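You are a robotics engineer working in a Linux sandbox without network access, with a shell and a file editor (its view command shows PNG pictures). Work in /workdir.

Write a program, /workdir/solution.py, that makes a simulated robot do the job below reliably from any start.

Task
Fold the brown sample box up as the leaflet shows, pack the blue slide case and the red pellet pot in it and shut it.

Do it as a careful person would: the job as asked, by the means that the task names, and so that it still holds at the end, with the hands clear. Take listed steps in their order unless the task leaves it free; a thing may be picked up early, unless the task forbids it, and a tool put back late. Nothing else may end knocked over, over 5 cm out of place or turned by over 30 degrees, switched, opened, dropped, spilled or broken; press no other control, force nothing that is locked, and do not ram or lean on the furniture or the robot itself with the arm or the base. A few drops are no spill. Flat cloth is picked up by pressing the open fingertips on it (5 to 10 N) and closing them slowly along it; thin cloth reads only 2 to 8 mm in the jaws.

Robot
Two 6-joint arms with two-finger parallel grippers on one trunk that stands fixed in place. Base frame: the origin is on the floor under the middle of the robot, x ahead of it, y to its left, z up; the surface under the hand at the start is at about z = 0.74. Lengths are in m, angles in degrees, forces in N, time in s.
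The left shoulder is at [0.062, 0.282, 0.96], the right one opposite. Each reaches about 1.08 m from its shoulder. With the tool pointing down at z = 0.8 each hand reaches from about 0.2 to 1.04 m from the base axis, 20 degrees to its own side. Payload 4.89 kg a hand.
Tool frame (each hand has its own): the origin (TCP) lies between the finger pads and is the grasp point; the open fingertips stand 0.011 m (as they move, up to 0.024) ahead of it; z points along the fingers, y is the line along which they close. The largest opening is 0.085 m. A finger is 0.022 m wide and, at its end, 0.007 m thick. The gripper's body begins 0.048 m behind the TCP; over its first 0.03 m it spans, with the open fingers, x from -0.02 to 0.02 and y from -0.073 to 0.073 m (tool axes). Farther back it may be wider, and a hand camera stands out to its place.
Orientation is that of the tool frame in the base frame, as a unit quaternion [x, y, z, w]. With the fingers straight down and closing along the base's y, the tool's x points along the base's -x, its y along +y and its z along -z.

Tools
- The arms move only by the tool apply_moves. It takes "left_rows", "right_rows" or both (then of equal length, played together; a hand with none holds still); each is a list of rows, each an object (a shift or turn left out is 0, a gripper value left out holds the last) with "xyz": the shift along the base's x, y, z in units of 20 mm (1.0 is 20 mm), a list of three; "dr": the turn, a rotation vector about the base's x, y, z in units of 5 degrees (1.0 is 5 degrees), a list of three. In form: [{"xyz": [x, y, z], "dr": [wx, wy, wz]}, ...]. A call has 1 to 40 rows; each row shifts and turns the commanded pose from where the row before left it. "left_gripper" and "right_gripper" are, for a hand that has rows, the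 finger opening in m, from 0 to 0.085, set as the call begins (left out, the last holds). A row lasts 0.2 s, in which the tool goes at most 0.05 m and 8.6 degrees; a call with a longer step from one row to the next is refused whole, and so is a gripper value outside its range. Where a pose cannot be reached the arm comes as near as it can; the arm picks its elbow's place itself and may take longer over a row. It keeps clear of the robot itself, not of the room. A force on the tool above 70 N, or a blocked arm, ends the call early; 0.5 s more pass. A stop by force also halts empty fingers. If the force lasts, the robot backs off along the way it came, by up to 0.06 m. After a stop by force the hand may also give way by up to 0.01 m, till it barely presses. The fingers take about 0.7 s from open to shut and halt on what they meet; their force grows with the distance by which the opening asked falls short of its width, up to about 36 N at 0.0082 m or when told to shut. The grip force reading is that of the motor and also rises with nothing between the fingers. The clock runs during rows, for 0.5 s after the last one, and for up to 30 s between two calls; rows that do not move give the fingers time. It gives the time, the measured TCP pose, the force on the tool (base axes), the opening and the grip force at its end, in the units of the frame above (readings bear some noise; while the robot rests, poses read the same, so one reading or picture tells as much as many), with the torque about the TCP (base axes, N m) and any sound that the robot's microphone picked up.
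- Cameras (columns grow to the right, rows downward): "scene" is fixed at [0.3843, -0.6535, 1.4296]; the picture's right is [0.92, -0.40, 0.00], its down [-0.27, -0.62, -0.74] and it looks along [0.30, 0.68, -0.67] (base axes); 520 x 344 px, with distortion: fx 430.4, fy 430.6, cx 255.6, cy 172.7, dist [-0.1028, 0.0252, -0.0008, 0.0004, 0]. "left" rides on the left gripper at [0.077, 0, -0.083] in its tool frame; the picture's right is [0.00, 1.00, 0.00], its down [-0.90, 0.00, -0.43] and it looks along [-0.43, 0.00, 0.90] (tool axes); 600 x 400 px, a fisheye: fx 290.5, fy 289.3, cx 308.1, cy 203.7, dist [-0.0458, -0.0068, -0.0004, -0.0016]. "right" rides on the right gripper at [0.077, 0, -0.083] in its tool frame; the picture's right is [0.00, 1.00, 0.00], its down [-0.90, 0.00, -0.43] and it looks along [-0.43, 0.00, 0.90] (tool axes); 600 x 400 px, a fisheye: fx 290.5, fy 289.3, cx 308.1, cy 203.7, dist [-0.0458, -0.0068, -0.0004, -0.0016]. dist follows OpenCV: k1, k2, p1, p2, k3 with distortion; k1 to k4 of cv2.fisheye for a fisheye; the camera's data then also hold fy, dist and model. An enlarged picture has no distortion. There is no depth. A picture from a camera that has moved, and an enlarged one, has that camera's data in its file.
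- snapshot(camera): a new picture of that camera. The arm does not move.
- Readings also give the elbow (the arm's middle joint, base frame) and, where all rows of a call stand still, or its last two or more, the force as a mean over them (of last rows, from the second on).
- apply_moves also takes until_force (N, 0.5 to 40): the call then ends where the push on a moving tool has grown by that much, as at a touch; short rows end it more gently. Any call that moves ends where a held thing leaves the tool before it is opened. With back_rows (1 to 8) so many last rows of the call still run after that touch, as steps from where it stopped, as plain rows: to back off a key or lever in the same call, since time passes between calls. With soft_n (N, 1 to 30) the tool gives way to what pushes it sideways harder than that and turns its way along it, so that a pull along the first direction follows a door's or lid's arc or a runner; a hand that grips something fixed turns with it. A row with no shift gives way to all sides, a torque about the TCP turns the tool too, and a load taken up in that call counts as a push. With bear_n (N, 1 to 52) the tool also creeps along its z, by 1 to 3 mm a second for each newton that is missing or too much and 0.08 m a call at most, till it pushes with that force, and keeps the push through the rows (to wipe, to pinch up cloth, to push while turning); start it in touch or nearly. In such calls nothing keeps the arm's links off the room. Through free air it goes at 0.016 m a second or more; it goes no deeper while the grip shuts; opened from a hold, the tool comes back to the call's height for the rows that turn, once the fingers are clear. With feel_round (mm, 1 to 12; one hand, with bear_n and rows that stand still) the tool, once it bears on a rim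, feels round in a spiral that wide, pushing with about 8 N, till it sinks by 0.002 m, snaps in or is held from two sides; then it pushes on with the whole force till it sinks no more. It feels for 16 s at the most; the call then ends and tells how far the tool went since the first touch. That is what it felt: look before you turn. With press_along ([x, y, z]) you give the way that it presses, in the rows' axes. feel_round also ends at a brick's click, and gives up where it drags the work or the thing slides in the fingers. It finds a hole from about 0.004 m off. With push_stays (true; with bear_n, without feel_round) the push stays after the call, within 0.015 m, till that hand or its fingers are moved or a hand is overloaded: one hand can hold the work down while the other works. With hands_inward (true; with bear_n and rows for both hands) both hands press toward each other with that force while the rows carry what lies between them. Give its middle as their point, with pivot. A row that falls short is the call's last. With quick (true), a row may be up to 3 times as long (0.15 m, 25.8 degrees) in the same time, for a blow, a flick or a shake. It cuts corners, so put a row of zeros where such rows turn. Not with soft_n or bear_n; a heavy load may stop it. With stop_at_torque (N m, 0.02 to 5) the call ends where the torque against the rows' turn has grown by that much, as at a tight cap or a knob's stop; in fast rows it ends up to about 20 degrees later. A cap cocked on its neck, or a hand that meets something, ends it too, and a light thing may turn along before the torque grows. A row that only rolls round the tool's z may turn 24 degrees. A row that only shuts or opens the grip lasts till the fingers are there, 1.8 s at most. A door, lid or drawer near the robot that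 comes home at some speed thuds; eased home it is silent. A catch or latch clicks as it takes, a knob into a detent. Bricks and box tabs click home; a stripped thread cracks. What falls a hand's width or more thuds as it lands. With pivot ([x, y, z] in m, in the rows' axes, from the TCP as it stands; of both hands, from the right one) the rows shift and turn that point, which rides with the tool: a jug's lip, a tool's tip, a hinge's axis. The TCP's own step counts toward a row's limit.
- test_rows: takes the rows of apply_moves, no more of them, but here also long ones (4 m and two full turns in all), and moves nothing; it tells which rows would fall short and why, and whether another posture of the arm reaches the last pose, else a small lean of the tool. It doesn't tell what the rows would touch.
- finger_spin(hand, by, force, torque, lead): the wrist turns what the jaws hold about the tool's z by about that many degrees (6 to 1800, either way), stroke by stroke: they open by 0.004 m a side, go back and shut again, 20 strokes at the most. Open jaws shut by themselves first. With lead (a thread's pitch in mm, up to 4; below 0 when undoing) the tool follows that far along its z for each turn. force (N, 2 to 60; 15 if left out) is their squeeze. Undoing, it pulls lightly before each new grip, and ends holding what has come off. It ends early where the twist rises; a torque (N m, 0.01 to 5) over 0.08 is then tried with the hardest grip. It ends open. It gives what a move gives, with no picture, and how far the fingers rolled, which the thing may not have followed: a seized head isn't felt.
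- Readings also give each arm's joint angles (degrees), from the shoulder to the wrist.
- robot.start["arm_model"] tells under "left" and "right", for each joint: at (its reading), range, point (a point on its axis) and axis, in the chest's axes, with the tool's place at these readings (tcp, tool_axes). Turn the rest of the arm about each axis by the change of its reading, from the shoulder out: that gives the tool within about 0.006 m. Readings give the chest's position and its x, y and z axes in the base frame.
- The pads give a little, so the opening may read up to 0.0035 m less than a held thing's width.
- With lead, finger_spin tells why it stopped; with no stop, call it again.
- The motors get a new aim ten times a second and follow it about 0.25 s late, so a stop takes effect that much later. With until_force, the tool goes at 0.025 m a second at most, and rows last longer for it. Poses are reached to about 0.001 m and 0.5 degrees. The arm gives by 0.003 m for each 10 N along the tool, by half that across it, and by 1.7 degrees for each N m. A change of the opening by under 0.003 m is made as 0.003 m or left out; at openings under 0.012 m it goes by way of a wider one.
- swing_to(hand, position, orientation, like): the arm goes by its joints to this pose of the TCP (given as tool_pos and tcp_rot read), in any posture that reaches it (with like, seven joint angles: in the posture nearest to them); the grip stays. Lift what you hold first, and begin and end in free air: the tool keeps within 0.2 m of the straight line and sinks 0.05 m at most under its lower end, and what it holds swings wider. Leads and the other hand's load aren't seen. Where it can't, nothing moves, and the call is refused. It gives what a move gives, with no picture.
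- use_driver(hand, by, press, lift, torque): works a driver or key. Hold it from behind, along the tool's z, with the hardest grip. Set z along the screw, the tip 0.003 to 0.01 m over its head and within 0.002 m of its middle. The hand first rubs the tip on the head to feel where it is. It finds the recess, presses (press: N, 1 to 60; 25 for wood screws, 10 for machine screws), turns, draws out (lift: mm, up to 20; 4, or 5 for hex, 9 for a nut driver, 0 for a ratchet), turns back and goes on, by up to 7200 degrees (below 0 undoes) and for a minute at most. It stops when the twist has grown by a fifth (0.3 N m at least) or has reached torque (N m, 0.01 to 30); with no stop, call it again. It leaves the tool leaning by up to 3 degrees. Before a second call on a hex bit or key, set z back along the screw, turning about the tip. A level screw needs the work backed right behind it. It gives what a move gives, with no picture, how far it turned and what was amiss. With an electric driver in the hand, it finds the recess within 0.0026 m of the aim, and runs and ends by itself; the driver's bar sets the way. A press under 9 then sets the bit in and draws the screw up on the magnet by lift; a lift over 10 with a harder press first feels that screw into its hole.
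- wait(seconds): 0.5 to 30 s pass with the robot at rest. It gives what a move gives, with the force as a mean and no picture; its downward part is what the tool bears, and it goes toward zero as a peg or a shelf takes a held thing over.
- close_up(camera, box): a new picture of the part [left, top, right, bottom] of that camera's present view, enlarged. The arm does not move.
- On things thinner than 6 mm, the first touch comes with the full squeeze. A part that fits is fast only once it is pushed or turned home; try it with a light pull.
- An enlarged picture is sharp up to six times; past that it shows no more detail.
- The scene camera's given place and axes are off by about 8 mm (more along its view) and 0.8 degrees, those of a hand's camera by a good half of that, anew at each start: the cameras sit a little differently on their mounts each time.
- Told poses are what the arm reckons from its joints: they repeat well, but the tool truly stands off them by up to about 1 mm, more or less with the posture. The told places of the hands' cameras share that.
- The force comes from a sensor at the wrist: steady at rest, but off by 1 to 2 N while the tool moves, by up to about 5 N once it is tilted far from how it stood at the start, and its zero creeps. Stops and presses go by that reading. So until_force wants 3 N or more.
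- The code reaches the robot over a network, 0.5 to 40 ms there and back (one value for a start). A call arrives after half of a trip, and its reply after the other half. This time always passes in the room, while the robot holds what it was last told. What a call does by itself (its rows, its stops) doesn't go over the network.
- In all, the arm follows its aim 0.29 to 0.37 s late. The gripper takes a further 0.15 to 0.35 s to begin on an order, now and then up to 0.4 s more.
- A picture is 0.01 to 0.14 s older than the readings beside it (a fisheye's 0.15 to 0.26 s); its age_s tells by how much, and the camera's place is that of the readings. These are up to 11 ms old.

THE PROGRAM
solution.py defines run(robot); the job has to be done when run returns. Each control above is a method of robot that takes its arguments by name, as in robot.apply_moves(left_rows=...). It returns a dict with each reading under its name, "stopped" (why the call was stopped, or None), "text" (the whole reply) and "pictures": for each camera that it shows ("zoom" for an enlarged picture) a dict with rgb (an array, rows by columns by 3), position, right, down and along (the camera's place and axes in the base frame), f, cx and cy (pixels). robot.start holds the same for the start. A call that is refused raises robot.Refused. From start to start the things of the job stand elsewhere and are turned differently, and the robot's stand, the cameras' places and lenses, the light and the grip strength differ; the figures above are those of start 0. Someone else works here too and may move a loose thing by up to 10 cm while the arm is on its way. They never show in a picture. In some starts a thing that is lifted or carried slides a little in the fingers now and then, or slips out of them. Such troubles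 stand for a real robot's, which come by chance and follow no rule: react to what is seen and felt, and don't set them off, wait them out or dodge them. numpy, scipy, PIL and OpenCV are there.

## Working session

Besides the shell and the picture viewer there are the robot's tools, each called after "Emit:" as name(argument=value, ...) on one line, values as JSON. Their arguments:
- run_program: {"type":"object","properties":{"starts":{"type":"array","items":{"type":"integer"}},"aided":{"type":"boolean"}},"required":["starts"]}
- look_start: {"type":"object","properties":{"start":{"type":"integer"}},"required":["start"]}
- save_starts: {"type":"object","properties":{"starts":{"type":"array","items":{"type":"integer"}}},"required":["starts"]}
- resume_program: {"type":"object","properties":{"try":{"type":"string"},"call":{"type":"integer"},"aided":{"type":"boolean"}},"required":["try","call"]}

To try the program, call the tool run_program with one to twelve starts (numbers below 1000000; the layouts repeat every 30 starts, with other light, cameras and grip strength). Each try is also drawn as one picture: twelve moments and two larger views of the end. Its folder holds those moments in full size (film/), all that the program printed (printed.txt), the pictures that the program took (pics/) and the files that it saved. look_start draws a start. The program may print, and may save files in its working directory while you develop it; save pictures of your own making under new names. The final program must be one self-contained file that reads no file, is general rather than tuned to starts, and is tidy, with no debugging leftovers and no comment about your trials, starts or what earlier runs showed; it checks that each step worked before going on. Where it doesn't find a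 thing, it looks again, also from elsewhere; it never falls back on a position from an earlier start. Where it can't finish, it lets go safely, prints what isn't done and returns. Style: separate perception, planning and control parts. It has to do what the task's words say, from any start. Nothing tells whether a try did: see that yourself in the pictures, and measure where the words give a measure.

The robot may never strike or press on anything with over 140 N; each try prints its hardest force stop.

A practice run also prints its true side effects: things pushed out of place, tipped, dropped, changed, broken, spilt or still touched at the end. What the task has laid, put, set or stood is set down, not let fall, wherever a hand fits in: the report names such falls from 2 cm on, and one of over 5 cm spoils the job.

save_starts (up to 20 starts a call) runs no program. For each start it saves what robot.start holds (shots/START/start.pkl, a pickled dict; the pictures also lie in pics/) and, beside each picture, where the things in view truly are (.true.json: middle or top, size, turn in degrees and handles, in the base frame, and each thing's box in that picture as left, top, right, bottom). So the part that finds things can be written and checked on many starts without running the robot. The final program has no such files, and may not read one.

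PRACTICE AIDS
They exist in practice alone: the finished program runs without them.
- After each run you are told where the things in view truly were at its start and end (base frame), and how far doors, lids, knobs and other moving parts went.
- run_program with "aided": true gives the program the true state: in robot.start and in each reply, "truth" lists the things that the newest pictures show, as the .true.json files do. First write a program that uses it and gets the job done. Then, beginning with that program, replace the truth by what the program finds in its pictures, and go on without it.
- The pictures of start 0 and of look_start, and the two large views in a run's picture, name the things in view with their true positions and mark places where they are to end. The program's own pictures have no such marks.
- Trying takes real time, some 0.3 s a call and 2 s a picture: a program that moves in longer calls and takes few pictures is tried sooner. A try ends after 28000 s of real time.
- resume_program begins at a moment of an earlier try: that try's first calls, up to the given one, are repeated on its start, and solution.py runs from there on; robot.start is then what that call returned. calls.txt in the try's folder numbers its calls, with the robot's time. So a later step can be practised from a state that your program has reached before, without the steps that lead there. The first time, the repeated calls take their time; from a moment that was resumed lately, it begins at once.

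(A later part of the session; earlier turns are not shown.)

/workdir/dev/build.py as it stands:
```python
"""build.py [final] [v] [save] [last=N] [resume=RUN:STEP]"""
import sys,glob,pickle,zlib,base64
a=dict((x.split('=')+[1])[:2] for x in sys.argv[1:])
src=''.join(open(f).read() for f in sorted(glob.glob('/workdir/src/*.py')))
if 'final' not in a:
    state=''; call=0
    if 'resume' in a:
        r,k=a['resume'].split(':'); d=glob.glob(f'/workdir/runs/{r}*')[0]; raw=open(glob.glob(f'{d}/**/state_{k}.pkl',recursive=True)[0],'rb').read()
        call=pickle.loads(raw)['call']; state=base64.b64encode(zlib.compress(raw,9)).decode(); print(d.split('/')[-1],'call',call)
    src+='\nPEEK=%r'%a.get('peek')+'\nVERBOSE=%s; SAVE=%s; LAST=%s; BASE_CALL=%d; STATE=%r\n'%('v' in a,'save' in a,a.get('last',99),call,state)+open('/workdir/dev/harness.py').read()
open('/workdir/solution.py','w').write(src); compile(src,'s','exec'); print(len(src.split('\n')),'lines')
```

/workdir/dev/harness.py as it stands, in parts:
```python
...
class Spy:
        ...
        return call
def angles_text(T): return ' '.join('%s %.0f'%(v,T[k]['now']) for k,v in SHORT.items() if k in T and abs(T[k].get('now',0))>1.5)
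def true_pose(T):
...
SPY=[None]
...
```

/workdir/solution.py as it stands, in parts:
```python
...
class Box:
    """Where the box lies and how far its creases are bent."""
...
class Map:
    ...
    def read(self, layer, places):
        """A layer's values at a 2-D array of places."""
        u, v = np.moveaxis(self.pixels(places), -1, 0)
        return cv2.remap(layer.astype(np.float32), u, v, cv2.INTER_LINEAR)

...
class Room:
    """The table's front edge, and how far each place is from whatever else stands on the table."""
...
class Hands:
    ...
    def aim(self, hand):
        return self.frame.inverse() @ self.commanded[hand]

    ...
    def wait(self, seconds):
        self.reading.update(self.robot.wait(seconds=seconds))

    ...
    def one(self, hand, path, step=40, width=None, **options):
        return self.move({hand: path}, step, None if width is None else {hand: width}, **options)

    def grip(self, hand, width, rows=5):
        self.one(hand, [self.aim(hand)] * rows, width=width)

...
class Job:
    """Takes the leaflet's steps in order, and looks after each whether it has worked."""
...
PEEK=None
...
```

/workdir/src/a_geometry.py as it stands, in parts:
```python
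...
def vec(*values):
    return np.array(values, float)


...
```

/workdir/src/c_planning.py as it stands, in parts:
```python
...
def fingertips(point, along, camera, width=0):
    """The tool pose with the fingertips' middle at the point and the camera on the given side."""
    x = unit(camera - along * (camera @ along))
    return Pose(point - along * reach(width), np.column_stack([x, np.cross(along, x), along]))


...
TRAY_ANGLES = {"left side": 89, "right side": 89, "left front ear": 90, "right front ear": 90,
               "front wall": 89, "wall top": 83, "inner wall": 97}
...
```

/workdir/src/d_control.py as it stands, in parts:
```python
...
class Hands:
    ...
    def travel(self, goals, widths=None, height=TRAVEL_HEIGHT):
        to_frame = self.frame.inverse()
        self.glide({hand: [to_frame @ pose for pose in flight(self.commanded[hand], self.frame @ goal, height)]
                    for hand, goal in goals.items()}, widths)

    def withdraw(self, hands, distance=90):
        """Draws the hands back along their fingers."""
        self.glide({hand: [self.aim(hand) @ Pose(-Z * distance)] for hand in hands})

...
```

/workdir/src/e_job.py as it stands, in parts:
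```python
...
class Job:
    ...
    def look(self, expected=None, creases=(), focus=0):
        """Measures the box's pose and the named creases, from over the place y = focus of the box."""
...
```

Emit:
resume_program(try="034_start1", call=79, aided=true)

```text
start 1: the program ran to its end; ended at 404 s after 134 calls; force stops 0; side effects: none; picture: runs/035_start1/film.png
truly, at the start (base frame, m): brown sample box middle [0.472, 0.139, 0.741], turned -105.0 degrees; blue slide case middle [0.569, -0.28, 0.753], turned -143.0 degrees; brown sample box inside top [0.473, 0.139, 0.743], turned -105.0 degrees; red pellet pot middle [0.528, -0.217, 0.753], turned -157.0 degrees; grey sample tray middle [0.548, -0.247, 0.744], turned -147.0 degrees; brown sample box left back ear middle [0.584, 0.225, 0.741], turned to 0.0 degrees (shut 90.0, open 0.0); brown sample box left side middle [0.501, 0.247, 0.741], turned to 0.0 degrees (shut 90.0, open 0.0); brown sample box left lid wing middle [0.664, 0.193, 0.741], turned to 0.0 degrees (shut 90.0, open 0.0); yellow lens cloth middle [0.63, -0.482, 0.762], its own corners [[0.596, -0.401, 0.741], [0.587, -0.474, 0.758], [0.646, -0.615, 0.741], [0.599, -0.498, 0.768]], 18% lying open; brown sample box back wall middle [0.556, 0.116, 0.741], turned to -0.0 degrees (shut 90.0, open 0.0); brown sample box lid middle [0.635, 0.095, 0.741], turned to -0.0 degrees (shut 90.0, open 0.0); brown sample box left front ear middle [0.415, 0.27, 0.741], turned to -0.0 degrees (shut 90.0, open 0.0); brown sample box front wall middle [0.387, 0.162, 0.741], turned to -0.0 degrees (shut 90.0, open 0.0); brown sample box lid flap middle [0.71, 0.075, 0.741], turned to 0.0 degrees (shut 90.0, open 0.0);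 brown sample box wall top middle [0.364, 0.168, 0.741], turned to -0.0 degrees (shut 90.0, open 0.0); brown sample box right back ear middle [0.526, 0.009, 0.741], turned to 0.0 degrees (shut 90.0, open 0.0)
truly, at the end (base frame, m): brown sample box middle [0.521, 0.1, 0.741], turned 0.0 degrees; blue slide case middle [0.569, -0.28, 0.753], turned -143.0 degrees; brown sample box inside top [0.521, 0.102, 0.743], turned 0.0 degrees; red pellet pot middle [0.528, -0.217, 0.753], turned -157.0 degrees; brown sample box left side middle [0.429, 0.1, 0.762], turned to 89.4 degrees (shut 90.0, open 0.0); brown sample box wall top middle [0.521, 0.036, 0.783], turned to 78.1 degrees (shut 90.0, open 0.0); brown sample box right side middle [0.613, 0.1, 0.762], turned to 88.2 degrees (shut 90.0, open 0.0); brown sample box left back ear middle [0.453, 0.166, 0.762], turned to 83.7 degrees (shut 90.0, open 0.0); brown sample box inner wall middle [0.521, 0.04, 0.764], turned to 100.7 degrees (shut 90.0, open 0.0); brown sample box left lid wing middle [0.433, 0.246, 0.812], turned to 81.9 degrees (shut 90.0, open 0.0); brown sample box front wall middle [0.521, 0.033, 0.762], turned to 89.4 degrees (shut 90.0, open 0.0); brown sample box right back ear middle [0.59, 0.166, 0.763], turned to 82.0 degrees (shut 90.0, open 0.0); brown sample box right lid wing middle [0.61, 0.246, 0.812], turned to 83.4 degrees (shut 90.0, open 0.0); brown sample box back wall middle [0.521, 0.184, 0.753], turned to 33.7 degrees (shut 90.0, open 0.0); brown sample box lid middle [0.522, 0.252, 0.798], turned to -0.1 degrees (shut 90.0, open 0.0); brown sample box lid flap middle [0.522, 0.298, 0.848], turned to 74.6 degrees (shut 90.0, open 0.0)
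truly, parts that move: brown sample box left back ear turns from 90 (shut) to 0 (open) degrees: 0 at the start, -1 to 161.1 on the way, 83.7 at the end; brown sample box left side turns from 90 (shut) to 0 (open) degrees: 0 at the start, 0 to 134.7 on the way, 89.4 at the end; brown sample box left lid wing turns from 90 (shut) to 0 (open) degrees: 0 at the start, 0 to 158.4 on the way, 81.9 at the end; brown sample box back wall turns from 90 (shut) to 0 (open) degrees: -0 at the start, -0.1 to 89.7 on the way, 33.7 at the end; brown sample box lid turns from 90 (shut) to 0 (open) degrees: -0 at the start, -0.1 to 0.5 on the way, -0.1 at the end; brown sample box left front ear turns from 90 (shut) to 0 (open) degrees: -0 at the start, -1 to 157.7 on the way, 89.5 at the end; brown sample box front wall turns from 90 (shut) to 0 (open) degrees: -0 at the start, -0 to 91.3 on the way, 89.4 at the end; brown sample box lid flap turns from 90 (shut) to 0 (open) degrees: 0 at the start, 0 to 147.3 on the way, 74.6 at the end
.8] F[-1.3 -0.3 -0.2] w84.8 r [ 15.2 127.8  15.9] e[ 0.3 -0.2  0.2] F[-0.4  1.   0.6] w0.0
    [183] r [ 14.6 128.    6.7] e[-0.3 -0.  14.1] F[ 0.9 -8.2 30.5] w0.0
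    [184] r [ 14.6 128.    6.8] e[-0.5  1.9 14.1] F[-0.7 -4.8 29.6] w0.0
    [185] l [-14.7 229.4   3.6] e[0.3 0.1 1. ] F[-0.8 -0.3  0.8] w85.3
    [186] l [-14.6 229.3   3.3] e[0.4 0.  1.7] F[-0.8  0.3  2.7] w85.3
    [187] l [-14.7 220.6   3.2] e[0.3 3.5 1.5] F[0.2 9.4 0.7] w85.5
    [188] l [-14.8 220.4   3.2] e[0.2 5.3 1.5] F[-0.  15.6 -0.3] w85.5
    [189] l [-14.8 220.4   3.3] e[0.2 5.9 1.6] F[-0.  15.4 -0.2] w85.5
    [190] l [-15.2 220.    3.5] e[-0.2  6.3  1.8] F[-0.  17.6 -0.1] w85.5
    [191] l [-15.2 212.2  23.8] e[-0.2  4.3  2.8] F[-0.9 11.1  2.1] w85.5
    [192] l [-13.9 231.4  27.7] e[ 1.1 -0.2  0.5] F[ 0.   0.4 -0.6] w84.8
    [193] l [-14.1 253.1  14.7] e[0.9 0.2 0.6] F[-0.9  0.2 -1. ] w50.0
    [194] l [-14.2 185.9  13. ] e[0.8 1.  2.9] F[0.6 1.9 2.9] w50.4
    [195] l [-14.9 221.6  31.1] e[0.2 0.1 0.3] F[-0.9 -0.4 -1.2] w50.0
    [196] l [-14.4 226.6  81.1] e[0.7 0.  0.3] F[-1.4  0.2 -1.3] w50.0
    [197] r [ 40.3 126.5  46.2] e[-0.4  0.5 -0.8] F[-0.8  1.5  0.1] w0.0
[200] look [482.  144.3 -71.3] down  | FLAP 74 | true LS 88 RS 88 FW 89 FLAP 75 LW 82 RW 83 IW 101 WT 78 LBE 82 RBE 82 RFE 90
== 7 turn the box for packing (call 200, 333 s real)
    [201] l [-90.9  40.7 117.8] e[ 0.5 -0.3  1.2] F[-1.  -0.8 -0.8] w44.8
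    [202] l [-91.8  33.8  46.8] e[-0.2 -0.6 -0.1] F[-0.7 -0.2  0.2] w44.8
    [203] l [-91.3  34.8  44.5] e[ 0.3  0.7 -0.1] F[-0.6  0.1 -0.7] w18.1
    [204] l [-91.   34.8  44.7] e[ 0.2  0.7 -0. ] F[ 0.1 -0.  -0.2] w2.8
    [205] l [-91.2  15.6  18.2] e[0.2 0.6 0.4] F[-0.  -0.3  1.1] w2.8
    [206] l [429.1 115.2  20.7] e[ 0.4  0.2 -0.1] F[-2.3 -0.3 -0.1] w2.8
    [207] l [-90.6  14.9  18.1] e[ 0.6 -0.1  0.3] F[-1.9 -0.3  1.2] w2.8
    [208] l [-90.8  14.3  18.5] e[ 0.6 -0.1 -0.4] F[-1.6 -0.1 -0.6] w37.9
    [209] l [-90.6 -30.6  97.2] e[ 0.8 -0.   0.3] F[-1.7 -0.9 -1.3] w37.9
  [210] NOTE left hand out of reach, approached as far as the arm can: row 7 (row 7: the arm would meet the other arm; short by 0.005 m and 4.0 degrees) | right hand out of reach, approached as far as the arm can: row 7 (row 7: the arm would meet the other arm; short by 0.
Gave up: the left hand fell 198 mm short. Not done: turn the box for packing; pack the blue slide case; pack the red pellet pot; shut the lid
END LS 89 RS 88 FW 89 BW 34 LW 82 RW 83 IW 101 WT 78 LBE 84 RBE 82 LFE 90 RFE 90
```

```bash
cd /workdir; cut -c1-210 runs/035_start1/printed.txt | sed -n '1,118p' | awk '!/^    \[1(4[3-9]|5[0-2]|6[1-9]|7[0-2])\]/'; grep NOTE runs/035_start1/printed.txt
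```

```text
== 4 fold the front wall up and over (call 79, 0 s real)
    [80] l [-91.6   9.6  81.2] e[-0.1 -0.4  1.1] F[-1.5 -0.1  0.4] w45.2 r [  20.5 -145.7   40.7] e[ 0.5  0.3 -1.3] F[-0.6 -0.3 -1.9] w50.0
    [81] l [-97.1  10.5   9.5] e[-0.1  0.5 -0.6] F[-0.   0.2  0.1] w45.2
    [82] l [-91.8  10.    8.5] e[-0.3  0.   0.7] F[-1.4 -0.3 -1.1] w18.3
    [83] l [-91.9  10.2   9.8] e[-0.4  0.2  1.9] F[-0.9 -1.   2.8] w2.8
    [84] l [-91.   11.8  15.5] e[0.4 0.4 1.3] F[-0.3 -2.8  3.8] w2.8
    [85] r [  19.5 -123.5   16.1] e[-0.4  0.2  0.5] F[-0.2 -0.2 -2.1] w50.0
    [86] l [-91.3  11.6   9.6] e[0.1 1.5 6.7] F[-1.6  0.  14.2] w2.8
    [87] r [  19.6 -108.7   49.8] e[-0.3 -0.7  0.7] F[ 1.1 -4.4 -2.3] w50.4
    [88] r [ 19.6 -44.1  82.4] e[-0.3 -0.3  0.3] F[-0.9 -1.9 -2.8] w50.0
    [89] r [33.9 -5.1 52.8] e[-1.  -0.5  4.3] F[-2.  -1.   7.1] w50.4
    [90] l [-90.9  11.6   9.4] e[0.5 1.3 1.5] F[1.6 2.6 0.4] w3.2
    [91] l [-91.6  10.    9.5] e[-0.1 -0.   0.3] F[-0.6 -0.9 -0.1] w37.9
    [92] l [-91.2  10.1  99.3] e[0.3 0.1 0.1] F[ 0.2  0.2 -0.5] w37.9
    [93] l [-45.2 -52.2  46.7] e[-0.2 -0.6  0.3] F[-0.9  0.3  0.6] w46.8
    [94] l [-45.3 -50.9  41.7] e[-0.3  0.6  3. ] F[-2.4 -0.   7.1] w47.6
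    [95] r [84.2 -5.  79.5] e[-0.7 -0.5  1.1] F[-0.5  0.5  0.6] w50.0
    [96] r [97.3 -0.  14.2] e[ 0.3 -0.   0.1] F[0.2 0.3 0.1] w44.8
    [97] r [91.8 -0.5 11.9] e[ 0.3 -0.5  0.1] F[1.2 0.7 0.3] w18.1
    [98] r [91.7 -0.7 12.2] e[ 0.4 -0.7  0.3] F[ 1.4 -0.3 -0.2] w3.2
    [99] l [-44.9 -49.1  35.6] e[0.1 0.7 1.9] F[-0.9 -0.3  3.9] w44.8
    [100] l [-44.9 -48.9  29.1] e[0.2 0.9 1.5] F[-1.6  1.6  3.7] w40.0
    [101] l [-44.8 -49.9  25.1] e[0.2 1.  2.6] F[-1.8  0.2  6.4] w34.4
    [102] l [-44.5 -53.5  20.6] e[0.6 1.4 2.5] F[-1.5  3.5  3.4] w26.7
    [103] l [-44.7 -56.7  17.4] e[0.3 2.  1.4] F[-0.6  4.3  3.5] w19.6
    [104] l [-44.5 -60.   18.2] e[0.5 2.5 2.2] F[-3.7  3.6  3.3] w14.0
    [105] l [-45.  -59.   18.2] e[-0.2  3.6  2.1] F[-0.2  0.2 -0.2] w19.2
    [106] l [-44.8 -58.8  17.8] e[0.  3.9 1.8] F[ 1.1  2.3 -0.8] w9.2
    [107] l [-45.2 -60.2  18. ] e[-0.2  2.5  1.9] F[-0.4 -0.3 -1.2] w19.2
    [108] l [-44.7 -59.3  17.8] e[0.2 3.5 1.8] F[ 0.2  1.7 -0.8] w9.2
    [109] l [-44.9 -59.3  18.9] e[0.1 3.3 2.8] F[-0.6  0.3 -0.1] w19.2
    [110] l [-44.8 -59.   18.5] e[0.2 3.7 2.5] F[ 0.6  2.9 -0.7] w9.7
    [111] l [-44.8 -59.3  18.5] e[0.1 3.4 2.4] F[-0.5 -0.1 -0.6] w19.2
    [112] l [-44.8 -59.3  19.9] e[0.1 3.5 2.4] F[-0.3 -0.  -0.4] w37.9 r [90.9 -0.3 13.6] e[-0.5 -0.3  0.4] F[-0.5  0.1 -0.5] w37.9
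    [113] l [-44.7 -62.9 107.5] e[ 0.2 -0.   0. ] F[-0.7 -0.4 -0.7] w37.9 r [ 91.9  -0.1 103.4] e[ 0.5 -0.1  0.2] F[ 0.   0.1 -0.6] w37.9
Trying again: the tabs did not click
    [114] l [-44.7 -62.8 109.8] e[0.  0.1 0. ] F[-0.6 -0.8 -0.2] w53.2
    [115] r [ 91.9  -0.  105.5] e[ 0.   0.1 -0.1] F[-0.3  0.4 -0.6] w52.8
[119] look [505.8 154.9 -73.4] err [ 0.3 -0.1  0.4] tilt 0 | FW 89 WT 45 IW 99 LS 90 RS 91 | true LS 88 RS 89 FW 89 IW 101 WT 78 LBE 82 RBE 80 LFE 90 RFE 90
== 5 fold the back wall up (call 119, 118 s real)
    [120] l [-91.9 -21.6  79.8] e[-0.4 -0.4 -0.6] F[ 0.7 -0.   0.6] w45.2
    [121] l [-92.   13.9  19.9] e[-0.4 -0.1  0.1] F[-0.3 -0.   0.4] w45.2
    [122] l [-90.7  15.5  17.7] e[ 0.9  0.3 -0.1] F[-0.6 -0.3  0. ] w18.1
    [123] l [-91.1  15.4  17.7] e[ 0.4  0.4 -0.1] F[0.6 0.2 0.4] w2.8
    [124] l [-91.1  15.4  17.7] e[ 0.4  0.4 -0.1] F[0.4 0.3 0.4] w2.8
    [125] l [466.4 240.8  20.7] e[ 0.3 -0.7 -0.1] F[-0.4 -0.1 -0.7] w2.8
    [126] l [-90.2  15.1  18.1] e[1.1 0.1 0.3] F[ 0.6 -0.4  0.3] w2.8
    [127] l [-90.2  14.5  19.2] e[1.1 0.1 0.3] F[ 0.4 -0.3  0.1] w37.9
    [128] l [-90.4 -31.1  96.8] e[ 0.9 -0.5 -0.1] F[ 0.2 -0.5 -0.2] w37.9
[131] look [480.2 147.6 -71.8] err [ 0.9 -0.   0.3] tilt 0 |  | true LS 89 RS 88 FW 89 IW 101 WT 78 LBE 82 RBE 80 LFE 90 RFE 90
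    [132] l [-91.9 -21.   80.6] e[-0.4  0.1  0.1] F[ 0.6 -0.5  0.4] w45.2
    [133] l [-92.   14.2  19.3] e[-0.5  0.3 -0.5] F[ 0.7 -0.  -0.5] w45.2
    [134] l [-91.1  14.8  18.6] e[ 0.4 -0.4  0.8] F[ 0.3  0.1 -0.3] w18.3
    [135] l [-91.   14.7  18.6] e[ 0.4 -0.4  0.8] F[ 0.3  0.1 -0.1] w2.8
    [136] l [-91.   14.8  18.6] e[ 0.5 -0.3  0.8] F[ 0.3  0.  -0.3] w2.8
    [137] l [-91.1  83.8  54.5] e[0.3 0.1 2.8] F[-2.9  0.2  1.9] w2.8
    [138] l [-91.2  33.8  45.4] e[0.2 0.  1. ] F[ 0.  -0.2  1.4] w2.8
    [139] l [-91.1  34.1  45.6] e[ 0.3  0.2 -0.1] F[-0.4  0.7 -0.7] w37.9
    [140] l [-91.   41.2 135.8] e[ 0.4 -0.5  0.4] F[-0.1 -0.6 -1.5] w37.9
[143] look [482.  146.4 -71.4] down err [ 1.1 -0.1  0.6] tilt 36 | BW 36 | true LS 89 RS 88 FW 89 BW 36 IW 101 WT 78 LBE 84 RBE 82 LFE 90 RFE 90
== 6 fold the lid's wings and flap (call 143, 188 s real)
    [153] l [-87.4 179.6  27.9] e[ 0.7 -0.5  0.5] F[-0.7  0.2 -0.1] w85.3
    [154] l [-108.8  179.7   15. ] e[ 0.6 -0.3  0.9] F[-0.1  1.3 -0.5] w50.4
    [155] l [-38.1 180.3   7.1] e[1.4 0.2 6.7] F[-0.9 -3.  12.3] w51.7
  [156] stopped: stopped in row 3 (left hand): the held thing left the tool; the commanded pose is now the measured one
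    [157] l [-73.7 179.7  29. ] e[ 0.8 -0.3 -0.7] F[-0.3  0.1 -0.7] w50.8
    [158] l [-79.2 180.5  78.7] e[ 0.3  0.5 -1. ] F[-0.8  0.9 -0.4] w50.8
    [159] r [ 68.8 169.8  49.5] e[-1.1  1.  -0.8] F[-0.2  1.5 -0.1] w0.0
[162] look [482.6 145.2 -71.5] down err [2.4 0.1 0.5] tilt 35 | LW 82 | true LS 88 RS 88 FW 89 BW 36 LW 82 IW 101 WT 78 LBE 82 RBE 82 RFE 90
    [173] r [108.9 179.6  14.2] e[-0.3 -0.5  0.1] F[-0.3  1.  -0.1] w50.0
    [174] r [ 37.7 180.7   6.5] e[-1.8  0.6  6.2] F[ 0.7  0.3 11.3] w51.2
  [175] stopped: stopped in row 3 (right hand): the held thing left the tool; the commanded pose is now the measured one
    [176] r [ 73.2 179.8  30.7] e[-1.2 -0.3  1.1] F[-0.4  0.9  0.4] w50.0
    [177] r [ 78.6 179.8  80.1] e[-0.9 -0.3  0.6] F[-0.2  1.  -0.3] w50.0
    [178] l [-70.  168.9  49.3] e[ 0.2  0.4 -1. ] F[-1.4  1.  -1.7] w0.0
[181] look [482.3 145.7 -71.5] down err [1.8 0.  0.5] tilt 35 | RW 84 | true LS 88 RS 88 FW 89 BW 35 LW 82 RW 83 IW 101 WT 78 LBE 82 RBE 82 RFE 90
    [182] l [-15.3 229.3   7.6] e[-0.3  0.  -0.8] F[-1.3 -0.3 -0.2] w84.8 r [ 15.2 127.8  15.9] e[ 0.3 -0.2  0.2] F[-0.4  1.   0.6] w0.0
    [183] r [ 14.6 128.    6.7] e[-0.3 -0.  14.1] F[ 0.9 -8.2 30.5] w0.0
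    [184] r [ 14.6 128.    6.8] e[-0.5  1.9 14.1] F[-0.7 -4.8 29.6] w0.0
    [185] l [-14.7 229.4   3.6] e[0.3 0.1 1. ] F[-0.8 -0.3  0.8] w85.3
    [186] l [-14.6 229.3   3.3] e[0.4 0.  1.7] F[-0.8  0.3  2.7] w85.3
    [187] l [-14.7 220.6   3.2] e[0.3 3.5 1.5] F[0.2 9.4 0.7] w85.5
    [188] l [-14.8 220.4   3.2] e[0.2 5.3 1.5] F[-0.  15.6 -0.3] w85.5
    [189] l [-14.8 220.4   3.3] e[0.2 5.9 1.6] F[-0.  15.4 -0.2] w85.5
    [190] l [-15.2 220.    3.5] e[-0.2  6.3  1.8] F[-0.  17.6 -0.1] w85.5
    [191] l [-15.2 212.2  23.8] e[-0.2  4.3  2.8] F[-0.9 11.1  2.1] w85.5
    [192] l [-13.9 231.4  27.7] e[ 1.1 -0.2  0.5] F[ 0.   0.4 -0.6] w84.8
    [193] l [-14.1 253.1  14.7] e[0.9 0.2 0.6] F[-0.9  0.2 -1. ] w50.0
    [194] l [-14.2 185.9  13. ] e[0.8 1.  2.9] F[0.6 1.9 2.9] w50.4
    [195] l [-14.9 221.6  31.1] e[0.2 0.1 0.3] F[-0.9 -0.4 -1.2] w50.0
    [196] l [-14.4 226.6  81.1] e[0.7 0.  0.3] F[-1.4  0.2 -1.3] w50.0
    [197] r [ 40.3 126.5  46.2] e[-0.4  0.5 -0.8] F[-0.8  1.5  0.1] w0.0
[200] look [482.  144.3 -71.3] down  | FLAP 74 | true LS 88 RS 88 FW 89 FLAP 75 LW 82 RW 83 IW 101 WT 78 LBE 82 RBE 82 RFE 90
== 7 turn the box for packing (call 200, 333 s real)
    [201] l [-90.9  40.7 117.8] e[ 0.5 -0.3  1.2] F[-1.  -0.8 -0.8] w44.8
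    [202] l [-91.8  33.8  46.8] e[-0.2 -0.6 -0.1] F[-0.7 -0.2  0.2] w44.8
    [203] l [-91.3  34.8  44.5] e[ 0.3  0.7 -0.1] F[-0.6  0.1 -0.7] w18.1
    [204] l [-91.   34.8  44.7] e[ 0.2  0.7 -0. ] F[ 0.1 -0.  -0.2] w2.8
    [205] l [-91.2  15.6  18.2] e[0.2 0.6 0.4] F[-0.  -0.3  1.1] w2.8
  [210] NOTE left hand out of reach, approached as far as the arm can: row 7 (row 7: the arm would meet the other arm; short by 0.005 m and 4.0 degrees) | right hand out of reach, approached as far as the arm can: row 7 (row 7: the arm would meet the other arm; short by 0.
```

```bash
cd /workdir; cat >> dev/harness.py <<'E'
def setup(robot):
    import zlib
    s=SPY[0]=Spy(robot)
    if 'left_tool_pos' not in s.start: s.start=s.wait(seconds=0.5)
    job=Job(s); d=pickle.loads(zlib.decompress(base64.b64decode(STATE))); job.box=Box(*d['box'])
    for h,(m,t) in d['cams'].items(): job.cameras[h].mount,job.cameras[h].table_tint=m,t
    job.room=Room.__new__(Room); job.room.__dict__.update(d['room']); job.hands.frame=job.box.frame
    return job,job.hands
E
python3 - <<'E'
s=open('/workdir/dev/build.py').read()
s=s.replace("open('/workdir/solution.py','w')","if 'exp' in a: src+=open('/workdir/dev/%s.py'%a['exp']).read()\nopen('/workdir/solution.py','w')")
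s=s.replace("call=pickle.loads(raw)['call'];","call=int(a.get('call',pickle.loads(raw)['call']));")
open('/workdir/dev/build.py','w').write(s)
s=open('/workdir/dev/harness.py').read()
s=s.replace("'%s %.0f'%(v,T[k]['now'])","('%s %.1f' if PEEK else '%s %.0f')%(v,T[k]['now'])")
open('/workdir/dev/harness.py','w').write(s)
E
cat > dev/x1.py <<'E'
def run(robot):
    job,H=setup(robot)
    g=H.aim('left'); H.one('left',[g])
    for dz in (-1.5,-3,-5): H.one('left',[g+Z*dz]*2)
    H.grip('left',19); H.grip('left',0)
E
python3 dev/build.py v peek=left resume=035:4 call=110 exp=x1; sed -n '108,114p' runs/035_start1/calls.txt; head -3 runs/035_start1/calls.txt
```

```text
035_start1 call 110
1399 lines
108 203.9 s apply_moves
109 205.5 s apply_moves
110 207.7 s apply_moves
111 209.3 s apply_moves
112 211.5 s apply_moves
113 212.9 s apply_moves
114 215.2 s apply_moves
1 2.0 s apply_moves
2 2.0 s snapshot
3 2.0 s snapshot
```

Emit:
resume_program(try="035_start1", call=110, aided=true)

```text
start 1: the program ran to its end; ended at 217 s after 12 calls; force stops 0; side effects: sample box front is still touched; sample box inner is still touched; sample box right side is still touched; picture: runs/036_start1/film.png
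truly, at the start (base frame, m): brown sample box middle [0.472, 0.139, 0.741], turned -105.0 degrees; blue slide case middle [0.569, -0.28, 0.753], turned -143.0 degrees; brown sample box inside top [0.473, 0.139, 0.743], turned -105.0 degrees; red pellet pot middle [0.528, -0.217, 0.753], turned -157.0 degrees; grey sample tray middle [0.548, -0.247, 0.744], turned -147.0 degrees; brown sample box left back ear middle [0.584, 0.225, 0.741], turned to 0.0 degrees (shut 90.0, open 0.0); brown sample box left side middle [0.501, 0.247, 0.741], turned to 0.0 degrees (shut 90.0, open 0.0); brown sample box left lid wing middle [0.664, 0.193, 0.741], turned to 0.0 degrees (shut 90.0, open 0.0); yellow lens cloth middle [0.63, -0.482, 0.762], its own corners [[0.596, -0.401, 0.741], [0.587, -0.474, 0.758], [0.646, -0.615, 0.741], [0.599, -0.498, 0.768]], 18% lying open; brown sample box back wall middle [0.556, 0.116, 0.741], turned to -0.0 degrees (shut 90.0, open 0.0); brown sample box lid middle [0.635, 0.095, 0.741], turned to -0.0 degrees (shut 90.0, open 0.0); brown sample box left front ear middle [0.415, 0.27, 0.741], turned to -0.0 degrees (shut 90.0, open 0.0); brown sample box front wall middle [0.387, 0.162, 0.741], turned to -0.0 degrees (shut 90.0, open 0.0); brown sample box lid flap middle [0.71, 0.075, 0.741], turned to 0.0 degrees (shut 90.0, open 0.0); brown sample box wall top middle [0.364, 0.168, 0.741], turned to -0.0 degrees (shut 90.0, open 0.0); brown sample box right back ear middle [0.526, 0.009, 0.741], turned to 0.0 degrees (shut 90.0, open 0.0)
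truly, at the end (base frame, m): brown sample box middle [0.504, 0.155, 0.742], turned -73.0 degrees; blue slide case middle [0.569, -0.28, 0.753], turned -143.0 degrees; brown sample box inside top [0.506, 0.156, 0.743], turned -73.0 degrees; brown sample box right side middle [0.531, 0.068, 0.762], turned to 89.3 degrees (shut 90.0, open 0.0); brown sample box left front ear middle [0.424, 0.201, 0.763], turned to 89.5 degrees (shut 90.0, open 0.0); brown sample box wall top middle [0.443, 0.137, 0.783], turned to 79.2 degrees (shut 90.0, open 0.0); brown sample box inner wall middle [0.446, 0.138, 0.764], turned to 101.3 degrees (shut 90.0, open 0.0); brown sample box front wall middle [0.44, 0.136, 0.762], turned to 89.6 degrees (shut 90.0, open 0.0); brown sample box right front ear middle [0.462, 0.074, 0.762], turned to 89.5 degrees (shut 90.0, open 0.0); brown sample box right back ear middle [0.588, 0.109, 0.762], turned to 80.3 degrees (shut 90.0, open 0.0); brown sample box left side middle [0.477, 0.244, 0.762], turned to 88.3 degrees (shut 90.0, open 0.0); brown sample box left back ear middle [0.548, 0.241, 0.763], turned to 81.8 degrees (shut 90.0, open 0.0); brown sample box back wall middle [0.588, 0.181, 0.741], turned to 0.1 degrees (shut 90.0, open 0.0); brown sample box right lid wing middle [0.698, 0.107, 0.742], turned to 0.0 degrees (shut 90.0, open 0.0); brown sample box lid middle [0.666, 0.204, 0.742], turned to 0.1 degrees (shut 90.0, open 0.0); brown sample box left lid wing middle [0.639, 0.303, 0.742], turned to 0.1 degrees (shut 90.0, open 0.0)
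truly, parts that move: brown sample box left back ear turns from 90 (shut) to 0 (open) degrees: 0 at the start, 0 to 81.9 on the way, 81.8 at the end; brown sample box left side turns from 90 (shut) to 0 (open) degrees: 0 at the start, 0 to 90.2 on the way, 88.3 at the end; brown sample box left lid wing turns from 90 (shut) to 0 (open) degrees: 0 at the start, 0 to 0.1 on the way, 0.1 at the end; brown sample box back wall turns from 90 (shut) to 0 (open) degrees: -0 at the start, -0.1 to 5.9 on the way, 0.1 at the end; brown sample box lid turns from 90 (shut) to 0 (open) degrees: -0 at the start, -0 to 0.1 on the way, 0.1 at the end; brown sample box left front ear turns from 90 (shut) to 0 (open) degrees: -0 at the start, -0 to 103.2 on the way, 89.5 at the end; brown sample box front wall turns from 90 (shut) to 0 (open) degrees: -0 at the start, -0 to 91.3 on the way, 89.6 at the end; brown sample box lid flap turns from 90 (shut) to 0 (open) degrees: 0 at the start, 0 to 0 on the way, 0 at the end
    [112] l [-44.4 -59.2  18.5] e[0. 0. 0.] F[ 0.8  2.9 -0.6] w9.7 r [90.6 -0.6 12.3] e[0. 0. 0.] F[-0.8 -2.4  0.4] w3.2 
           LS 88.3 RS 89.3 FW 89.6 IW 102.9 WT 77.6 LBE 81.8 RBE 80.3 LFE 89.5 RFE 89.5 [-1.7  4.9  2. ] -73.0 t0
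    [114] l [-44.2 -59.7  18.4] e[ 0.3 -0.5  1.4] F[-1.9  7.2  8.7] w9.7 r [90.7 -1.  12.3] e[ 0.1 -0.4  0. ] F[-0.1 -3.6  0.9] w3.2 
           LS 88.3 RS 89.3 FW 89.6 IW 102.6 WT 77.9 LBE 81.8 RBE 80.3 LFE 89.5 RFE 89.5 [-2.  4.  2.] -73.0 t0
    [116] l [-44.4 -60.1  18.4] e[ 0.1 -0.9  2.9] F[ 1.5  6.1 11.9] w9.7 r [90.7 -1.1 12.3] e[ 0.1 -0.5  0. ] F[-0.7 -3.9  0.1] w3.2 
           LS 88.3 RS 89.3 FW 89.6 IW 102.6 WT 77.9 LBE 81.8 RBE 80.3 LFE 89.5 RFE 89.5 [-2.  4.  2.] -73.0 t0
    [118] l [-44.4 -60.2  18.4] e[ 0.1 -1.   4.9] F[-1.2  6.2 15.6] w9.7 r [90.6 -1.3 12.2] e[-0.  -0.7 -0.1] F[-0.5 -4.4  1.2] w3.2 
           LS 88.3 RS 89.3 FW 89.6 IW 102.5 WT 78.0 LBE 81.8 RBE 80.3 LFE 89.5 RFE 89.5 [-2.  4.  2.] -73.0 t0
    [120] l [-44.2 -59.4  18.4] e[ 0.3 -0.1  4.8] F[ 0.4  0.3 -0.7] w19.2 r [91.1 -0.  12.2] e[ 0.4  0.6 -0.1] F[-0.   0.2  0.3] w2.8 
           LS 88.3 RS 89.3 FW 89.4 IW 100.4 WT 78.4 LBE 81.8 RBE 80.3 LFE 89.5 RFE 89.5 [-1.1  6.9  2. ] -74.0 t0
    [122] l [-43.9 -58.9  18.3] e[0.5 0.4 4.8] F[ 1.2  2.4 -0.6] w9.7 r [90.6 -0.6 12.2] e[-0.1  0.  -0.1] F[-0.7 -2.2  0.5] w3.2 
           LS 88.3 RS 89.3 FW 89.6 IW 101.3 WT 79.2 LBE 81.8 RBE 80.3 LFE 89.5 RFE 89.5 [-1.7  4.9  2. ] -73.0 t0
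```

```bash
cd /workdir; cat > dev/x1.py <<'E'
def run(robot):
    job,H=setup(robot)
    job.look(TRAY_ANGLES,['front wall']); H.frame=job.box.frame
    P=lambda x,z: fingertips(vec(x,-62,z),-Z,-Y)
    H.travel({'left':P(0,52)},{'left':0})
    for z in (44,42,40,37,34): H.one('left',[P(0,z)],step=4)
    H.withdraw(['left'],30)
E
python3 dev/build.py v peek=left resume=035:5 call=119 exp=x1
```

```text
035_start1 call 119
1401 lines
```

Emit:
resume_program(try="035_start1", call=119, aided=true)

```text
start 1: the program ran to its end; ended at 236 s after 17 calls; force stops 0; side effects: none; picture: runs/037_start1/film.png
truly, at the start (base frame, m): brown sample box middle [0.472, 0.139, 0.741], turned -105.0 degrees; blue slide case middle [0.569, -0.28, 0.753], turned -143.0 degrees; brown sample box inside top [0.473, 0.139, 0.743], turned -105.0 degrees; red pellet pot middle [0.528, -0.217, 0.753], turned -157.0 degrees; grey sample tray middle [0.548, -0.247, 0.744], turned -147.0 degrees; brown sample box left back ear middle [0.584, 0.225, 0.741], turned to 0.0 degrees (shut 90.0, open 0.0); brown sample box left side middle [0.501, 0.247, 0.741], turned to 0.0 degrees (shut 90.0, open 0.0); brown sample box left lid wing middle [0.664, 0.193, 0.741], turned to 0.0 degrees (shut 90.0, open 0.0); yellow lens cloth middle [0.63, -0.482, 0.762], its own corners [[0.596, -0.401, 0.741], [0.587, -0.474, 0.758], [0.646, -0.615, 0.741], [0.599, -0.498, 0.768]], 18% lying open; brown sample box back wall middle [0.556, 0.116, 0.741], turned to -0.0 degrees (shut 90.0, open 0.0); brown sample box lid middle [0.635, 0.095, 0.741], turned to -0.0 degrees (shut 90.0, open 0.0); brown sample box left front ear middle [0.415, 0.27, 0.741], turned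 to -0.0 degrees (shut 90.0, open 0.0); brown sample box front wall middle [0.387, 0.162, 0.741], turned to -0.0 degrees (shut 90.0, open 0.0); brown sample box lid flap middle [0.71, 0.075, 0.741], turned to 0.0 degrees (shut 90.0, open 0.0); brown sample box wall top middle [0.364, 0.168, 0.741], turned to -0.0 degrees (shut 90.0, open 0.0); brown sample box right back ear middle [0.526, 0.009, 0.741], turned to 0.0 degrees (shut 90.0, open 0.0)
truly, at the end (base frame, m): brown sample box middle [0.506, 0.155, 0.742], turned -74.0 degrees; blue slide case middle [0.569, -0.28, 0.753], turned -143.0 degrees; brown sample box inside top [0.507, 0.156, 0.743], turned -74.0 degrees; red pellet pot middle [0.528, -0.217, 0.753], turned -157.0 degrees; brown sample box wall top middle [0.444, 0.138, 0.783], turned to 87.0 degrees (shut 90.0, open 0.0); brown sample box inner wall middle [0.448, 0.139, 0.763], turned to 92.0 degrees (shut 90.0, open 0.0); brown sample box front wall middle [0.441, 0.137, 0.762], turned to 89.2 degrees (shut 90.0, open 0.0); brown sample box right side middle [0.531, 0.067, 0.762], turned to 88.9 degrees (shut 90.0, open 0.0); brown sample box left side middle [0.48, 0.244, 0.762], turned to 88.9 degrees (shut 90.0, open 0.0); brown sample box right back ear middle [0.589, 0.108, 0.762], turned to 80.3 degrees (shut 90.0, open 0.0); brown sample box left back ear middle [0.55, 0.24, 0.762], turned to 81.8 degrees (shut 90.0, open 0.0); brown sample box back wall middle [0.589, 0.18, 0.742], turned to -0.0 degrees (shut 90.0, open 0.0); brown sample box lid middle [0.668, 0.202, 0.742], turned to 0.1 degrees (shut 90.0, open 0.0); brown sample box right lid wing middle [0.699, 0.105, 0.742], turned to 0.0 degrees (shut 90.0, open 0.0);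 brown sample box left lid wing middle [0.642, 0.301, 0.742], turned to 0.1 degrees (shut 90.0, open 0.0); brown sample box lid flap middle [0.743, 0.224, 0.742], turned to 0.0 degrees (shut 90.0, open 0.0)
truly, parts that move: brown sample box left back ear turns from 90 (shut) to 0 (open) degrees: 0 at the start, 0 to 81.8 on the way, 81.8 at the end; brown sample box left side turns from 90 (shut) to 0 (open) degrees: 0 at the start, 0 to 88.9 on the way, 88.9 at the end; brown sample box left lid wing turns from 90 (shut) to 0 (open) degrees: 0 at the start, 0 to 0.1 on the way, 0.1 at the end; brown sample box back wall turns from 90 (shut) to 0 (open) degrees: -0 at the start, -0 to 0.1 on the way, -0 at the end; brown sample box lid turns from 90 (shut) to 0 (open) degrees: -0 at the start, -0 to 0.1 on the way, 0.1 at the end; brown sample box left front ear turns from 90 (shut) to 0 (open) degrees: -0 at the start, -0 to 89.5 on the way, 89.5 at the end; brown sample box front wall turns from 90 (shut) to 0 (open) degrees: -0 at the start, -0 to 89.8 on the way, 89.2 at the end; brown sample box lid flap turns from 90 (shut) to 0 (open) degrees: 0 at the start, 0 to 0 on the way, 0 at the end
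[122] look [505.7 155.2 -73.4] err [-0.  -0.1  0.4] tilt 0 | FW 89 | true LS 88.3 RS 89.4 FW 89.4 IW 100.8 WT 78.0 LBE 81.8 RBE 80.3
    [124] l [  0.1 -62.6  50.9] e[ 0.2 -0.5 -1.1] F[-0.9 -0.3  0. ] w0.0 
           LS 88.3 RS 89.4 FW 89.4 IW 100.8 WT 78.0 LBE 81.8 RBE 80.3 [0.3 0.3 2. ] -74.0 t0
    [126] l [  0.7 -61.   45.7] e[0.6 0.9 1.7] F[0.  0.5 2.2] w0.0 
           LS 88.3 RS 89.0 FW 89.4 IW 100.4 WT 78.4 LBE 81.8 RBE 80.3 [0.3 0.3 2. ] -74.0 t0
  [127] heard click, click
    [128] l [  0.7 -60.9  45.2] e[0.6 1.  3.2] F[-0.7 -0.3  7.1] w0.0 
           LS 88.5 RS 88.5 FW 89.4 IW 98.0 WT 80.8 LBE 81.8 RBE 80.3 [0.3 0.3 2. ] -74.0 t0
    [130] l [  0.7 -61.1  45. ] e[0.6 0.8 5. ] F[-1.   1.2 12.7] w0.0 
           LS 88.5 RS 88.5 FW 89.4 IW 98.0 WT 80.8 LBE 81.8 RBE 80.3 [0.3 0.3 2. ] -74.0 t0
    [132] l [  0.8 -61.   44.8] e[0.7 0.9 7.8] F[-1.8  0.3 17.6] w0.0 
           LS 88.5 RS 88.5 FW 89.4 IW 96.6 WT 82.3 LBE 81.8 RBE 80.3 [0.3 0.3 2. ] -74.0 t0
    [134] l [  0.7 -60.6  44.1] e[ 0.6  1.3 10.1] F[-3.6 -0.4 25.8] w0.0 
           LS 88.8 RS 88.8 FW 89.8 IW 92.2 WT 86.8 LBE 81.8 RBE 80.3 [0.3 0.3 2. ] -74.0 t0
    [136] l [ -0.1 -61.6  64.1] e[-0.2  0.3  0.1] F[-0.5 -0.4 -1. ] w0.0 
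           LS 88.9 RS 88.9 FW 89.2 IW 92.0 WT 87.0 LBE 81.8 RBE 80.3 [0.3 0.3 2. ] -74.0 t0
```

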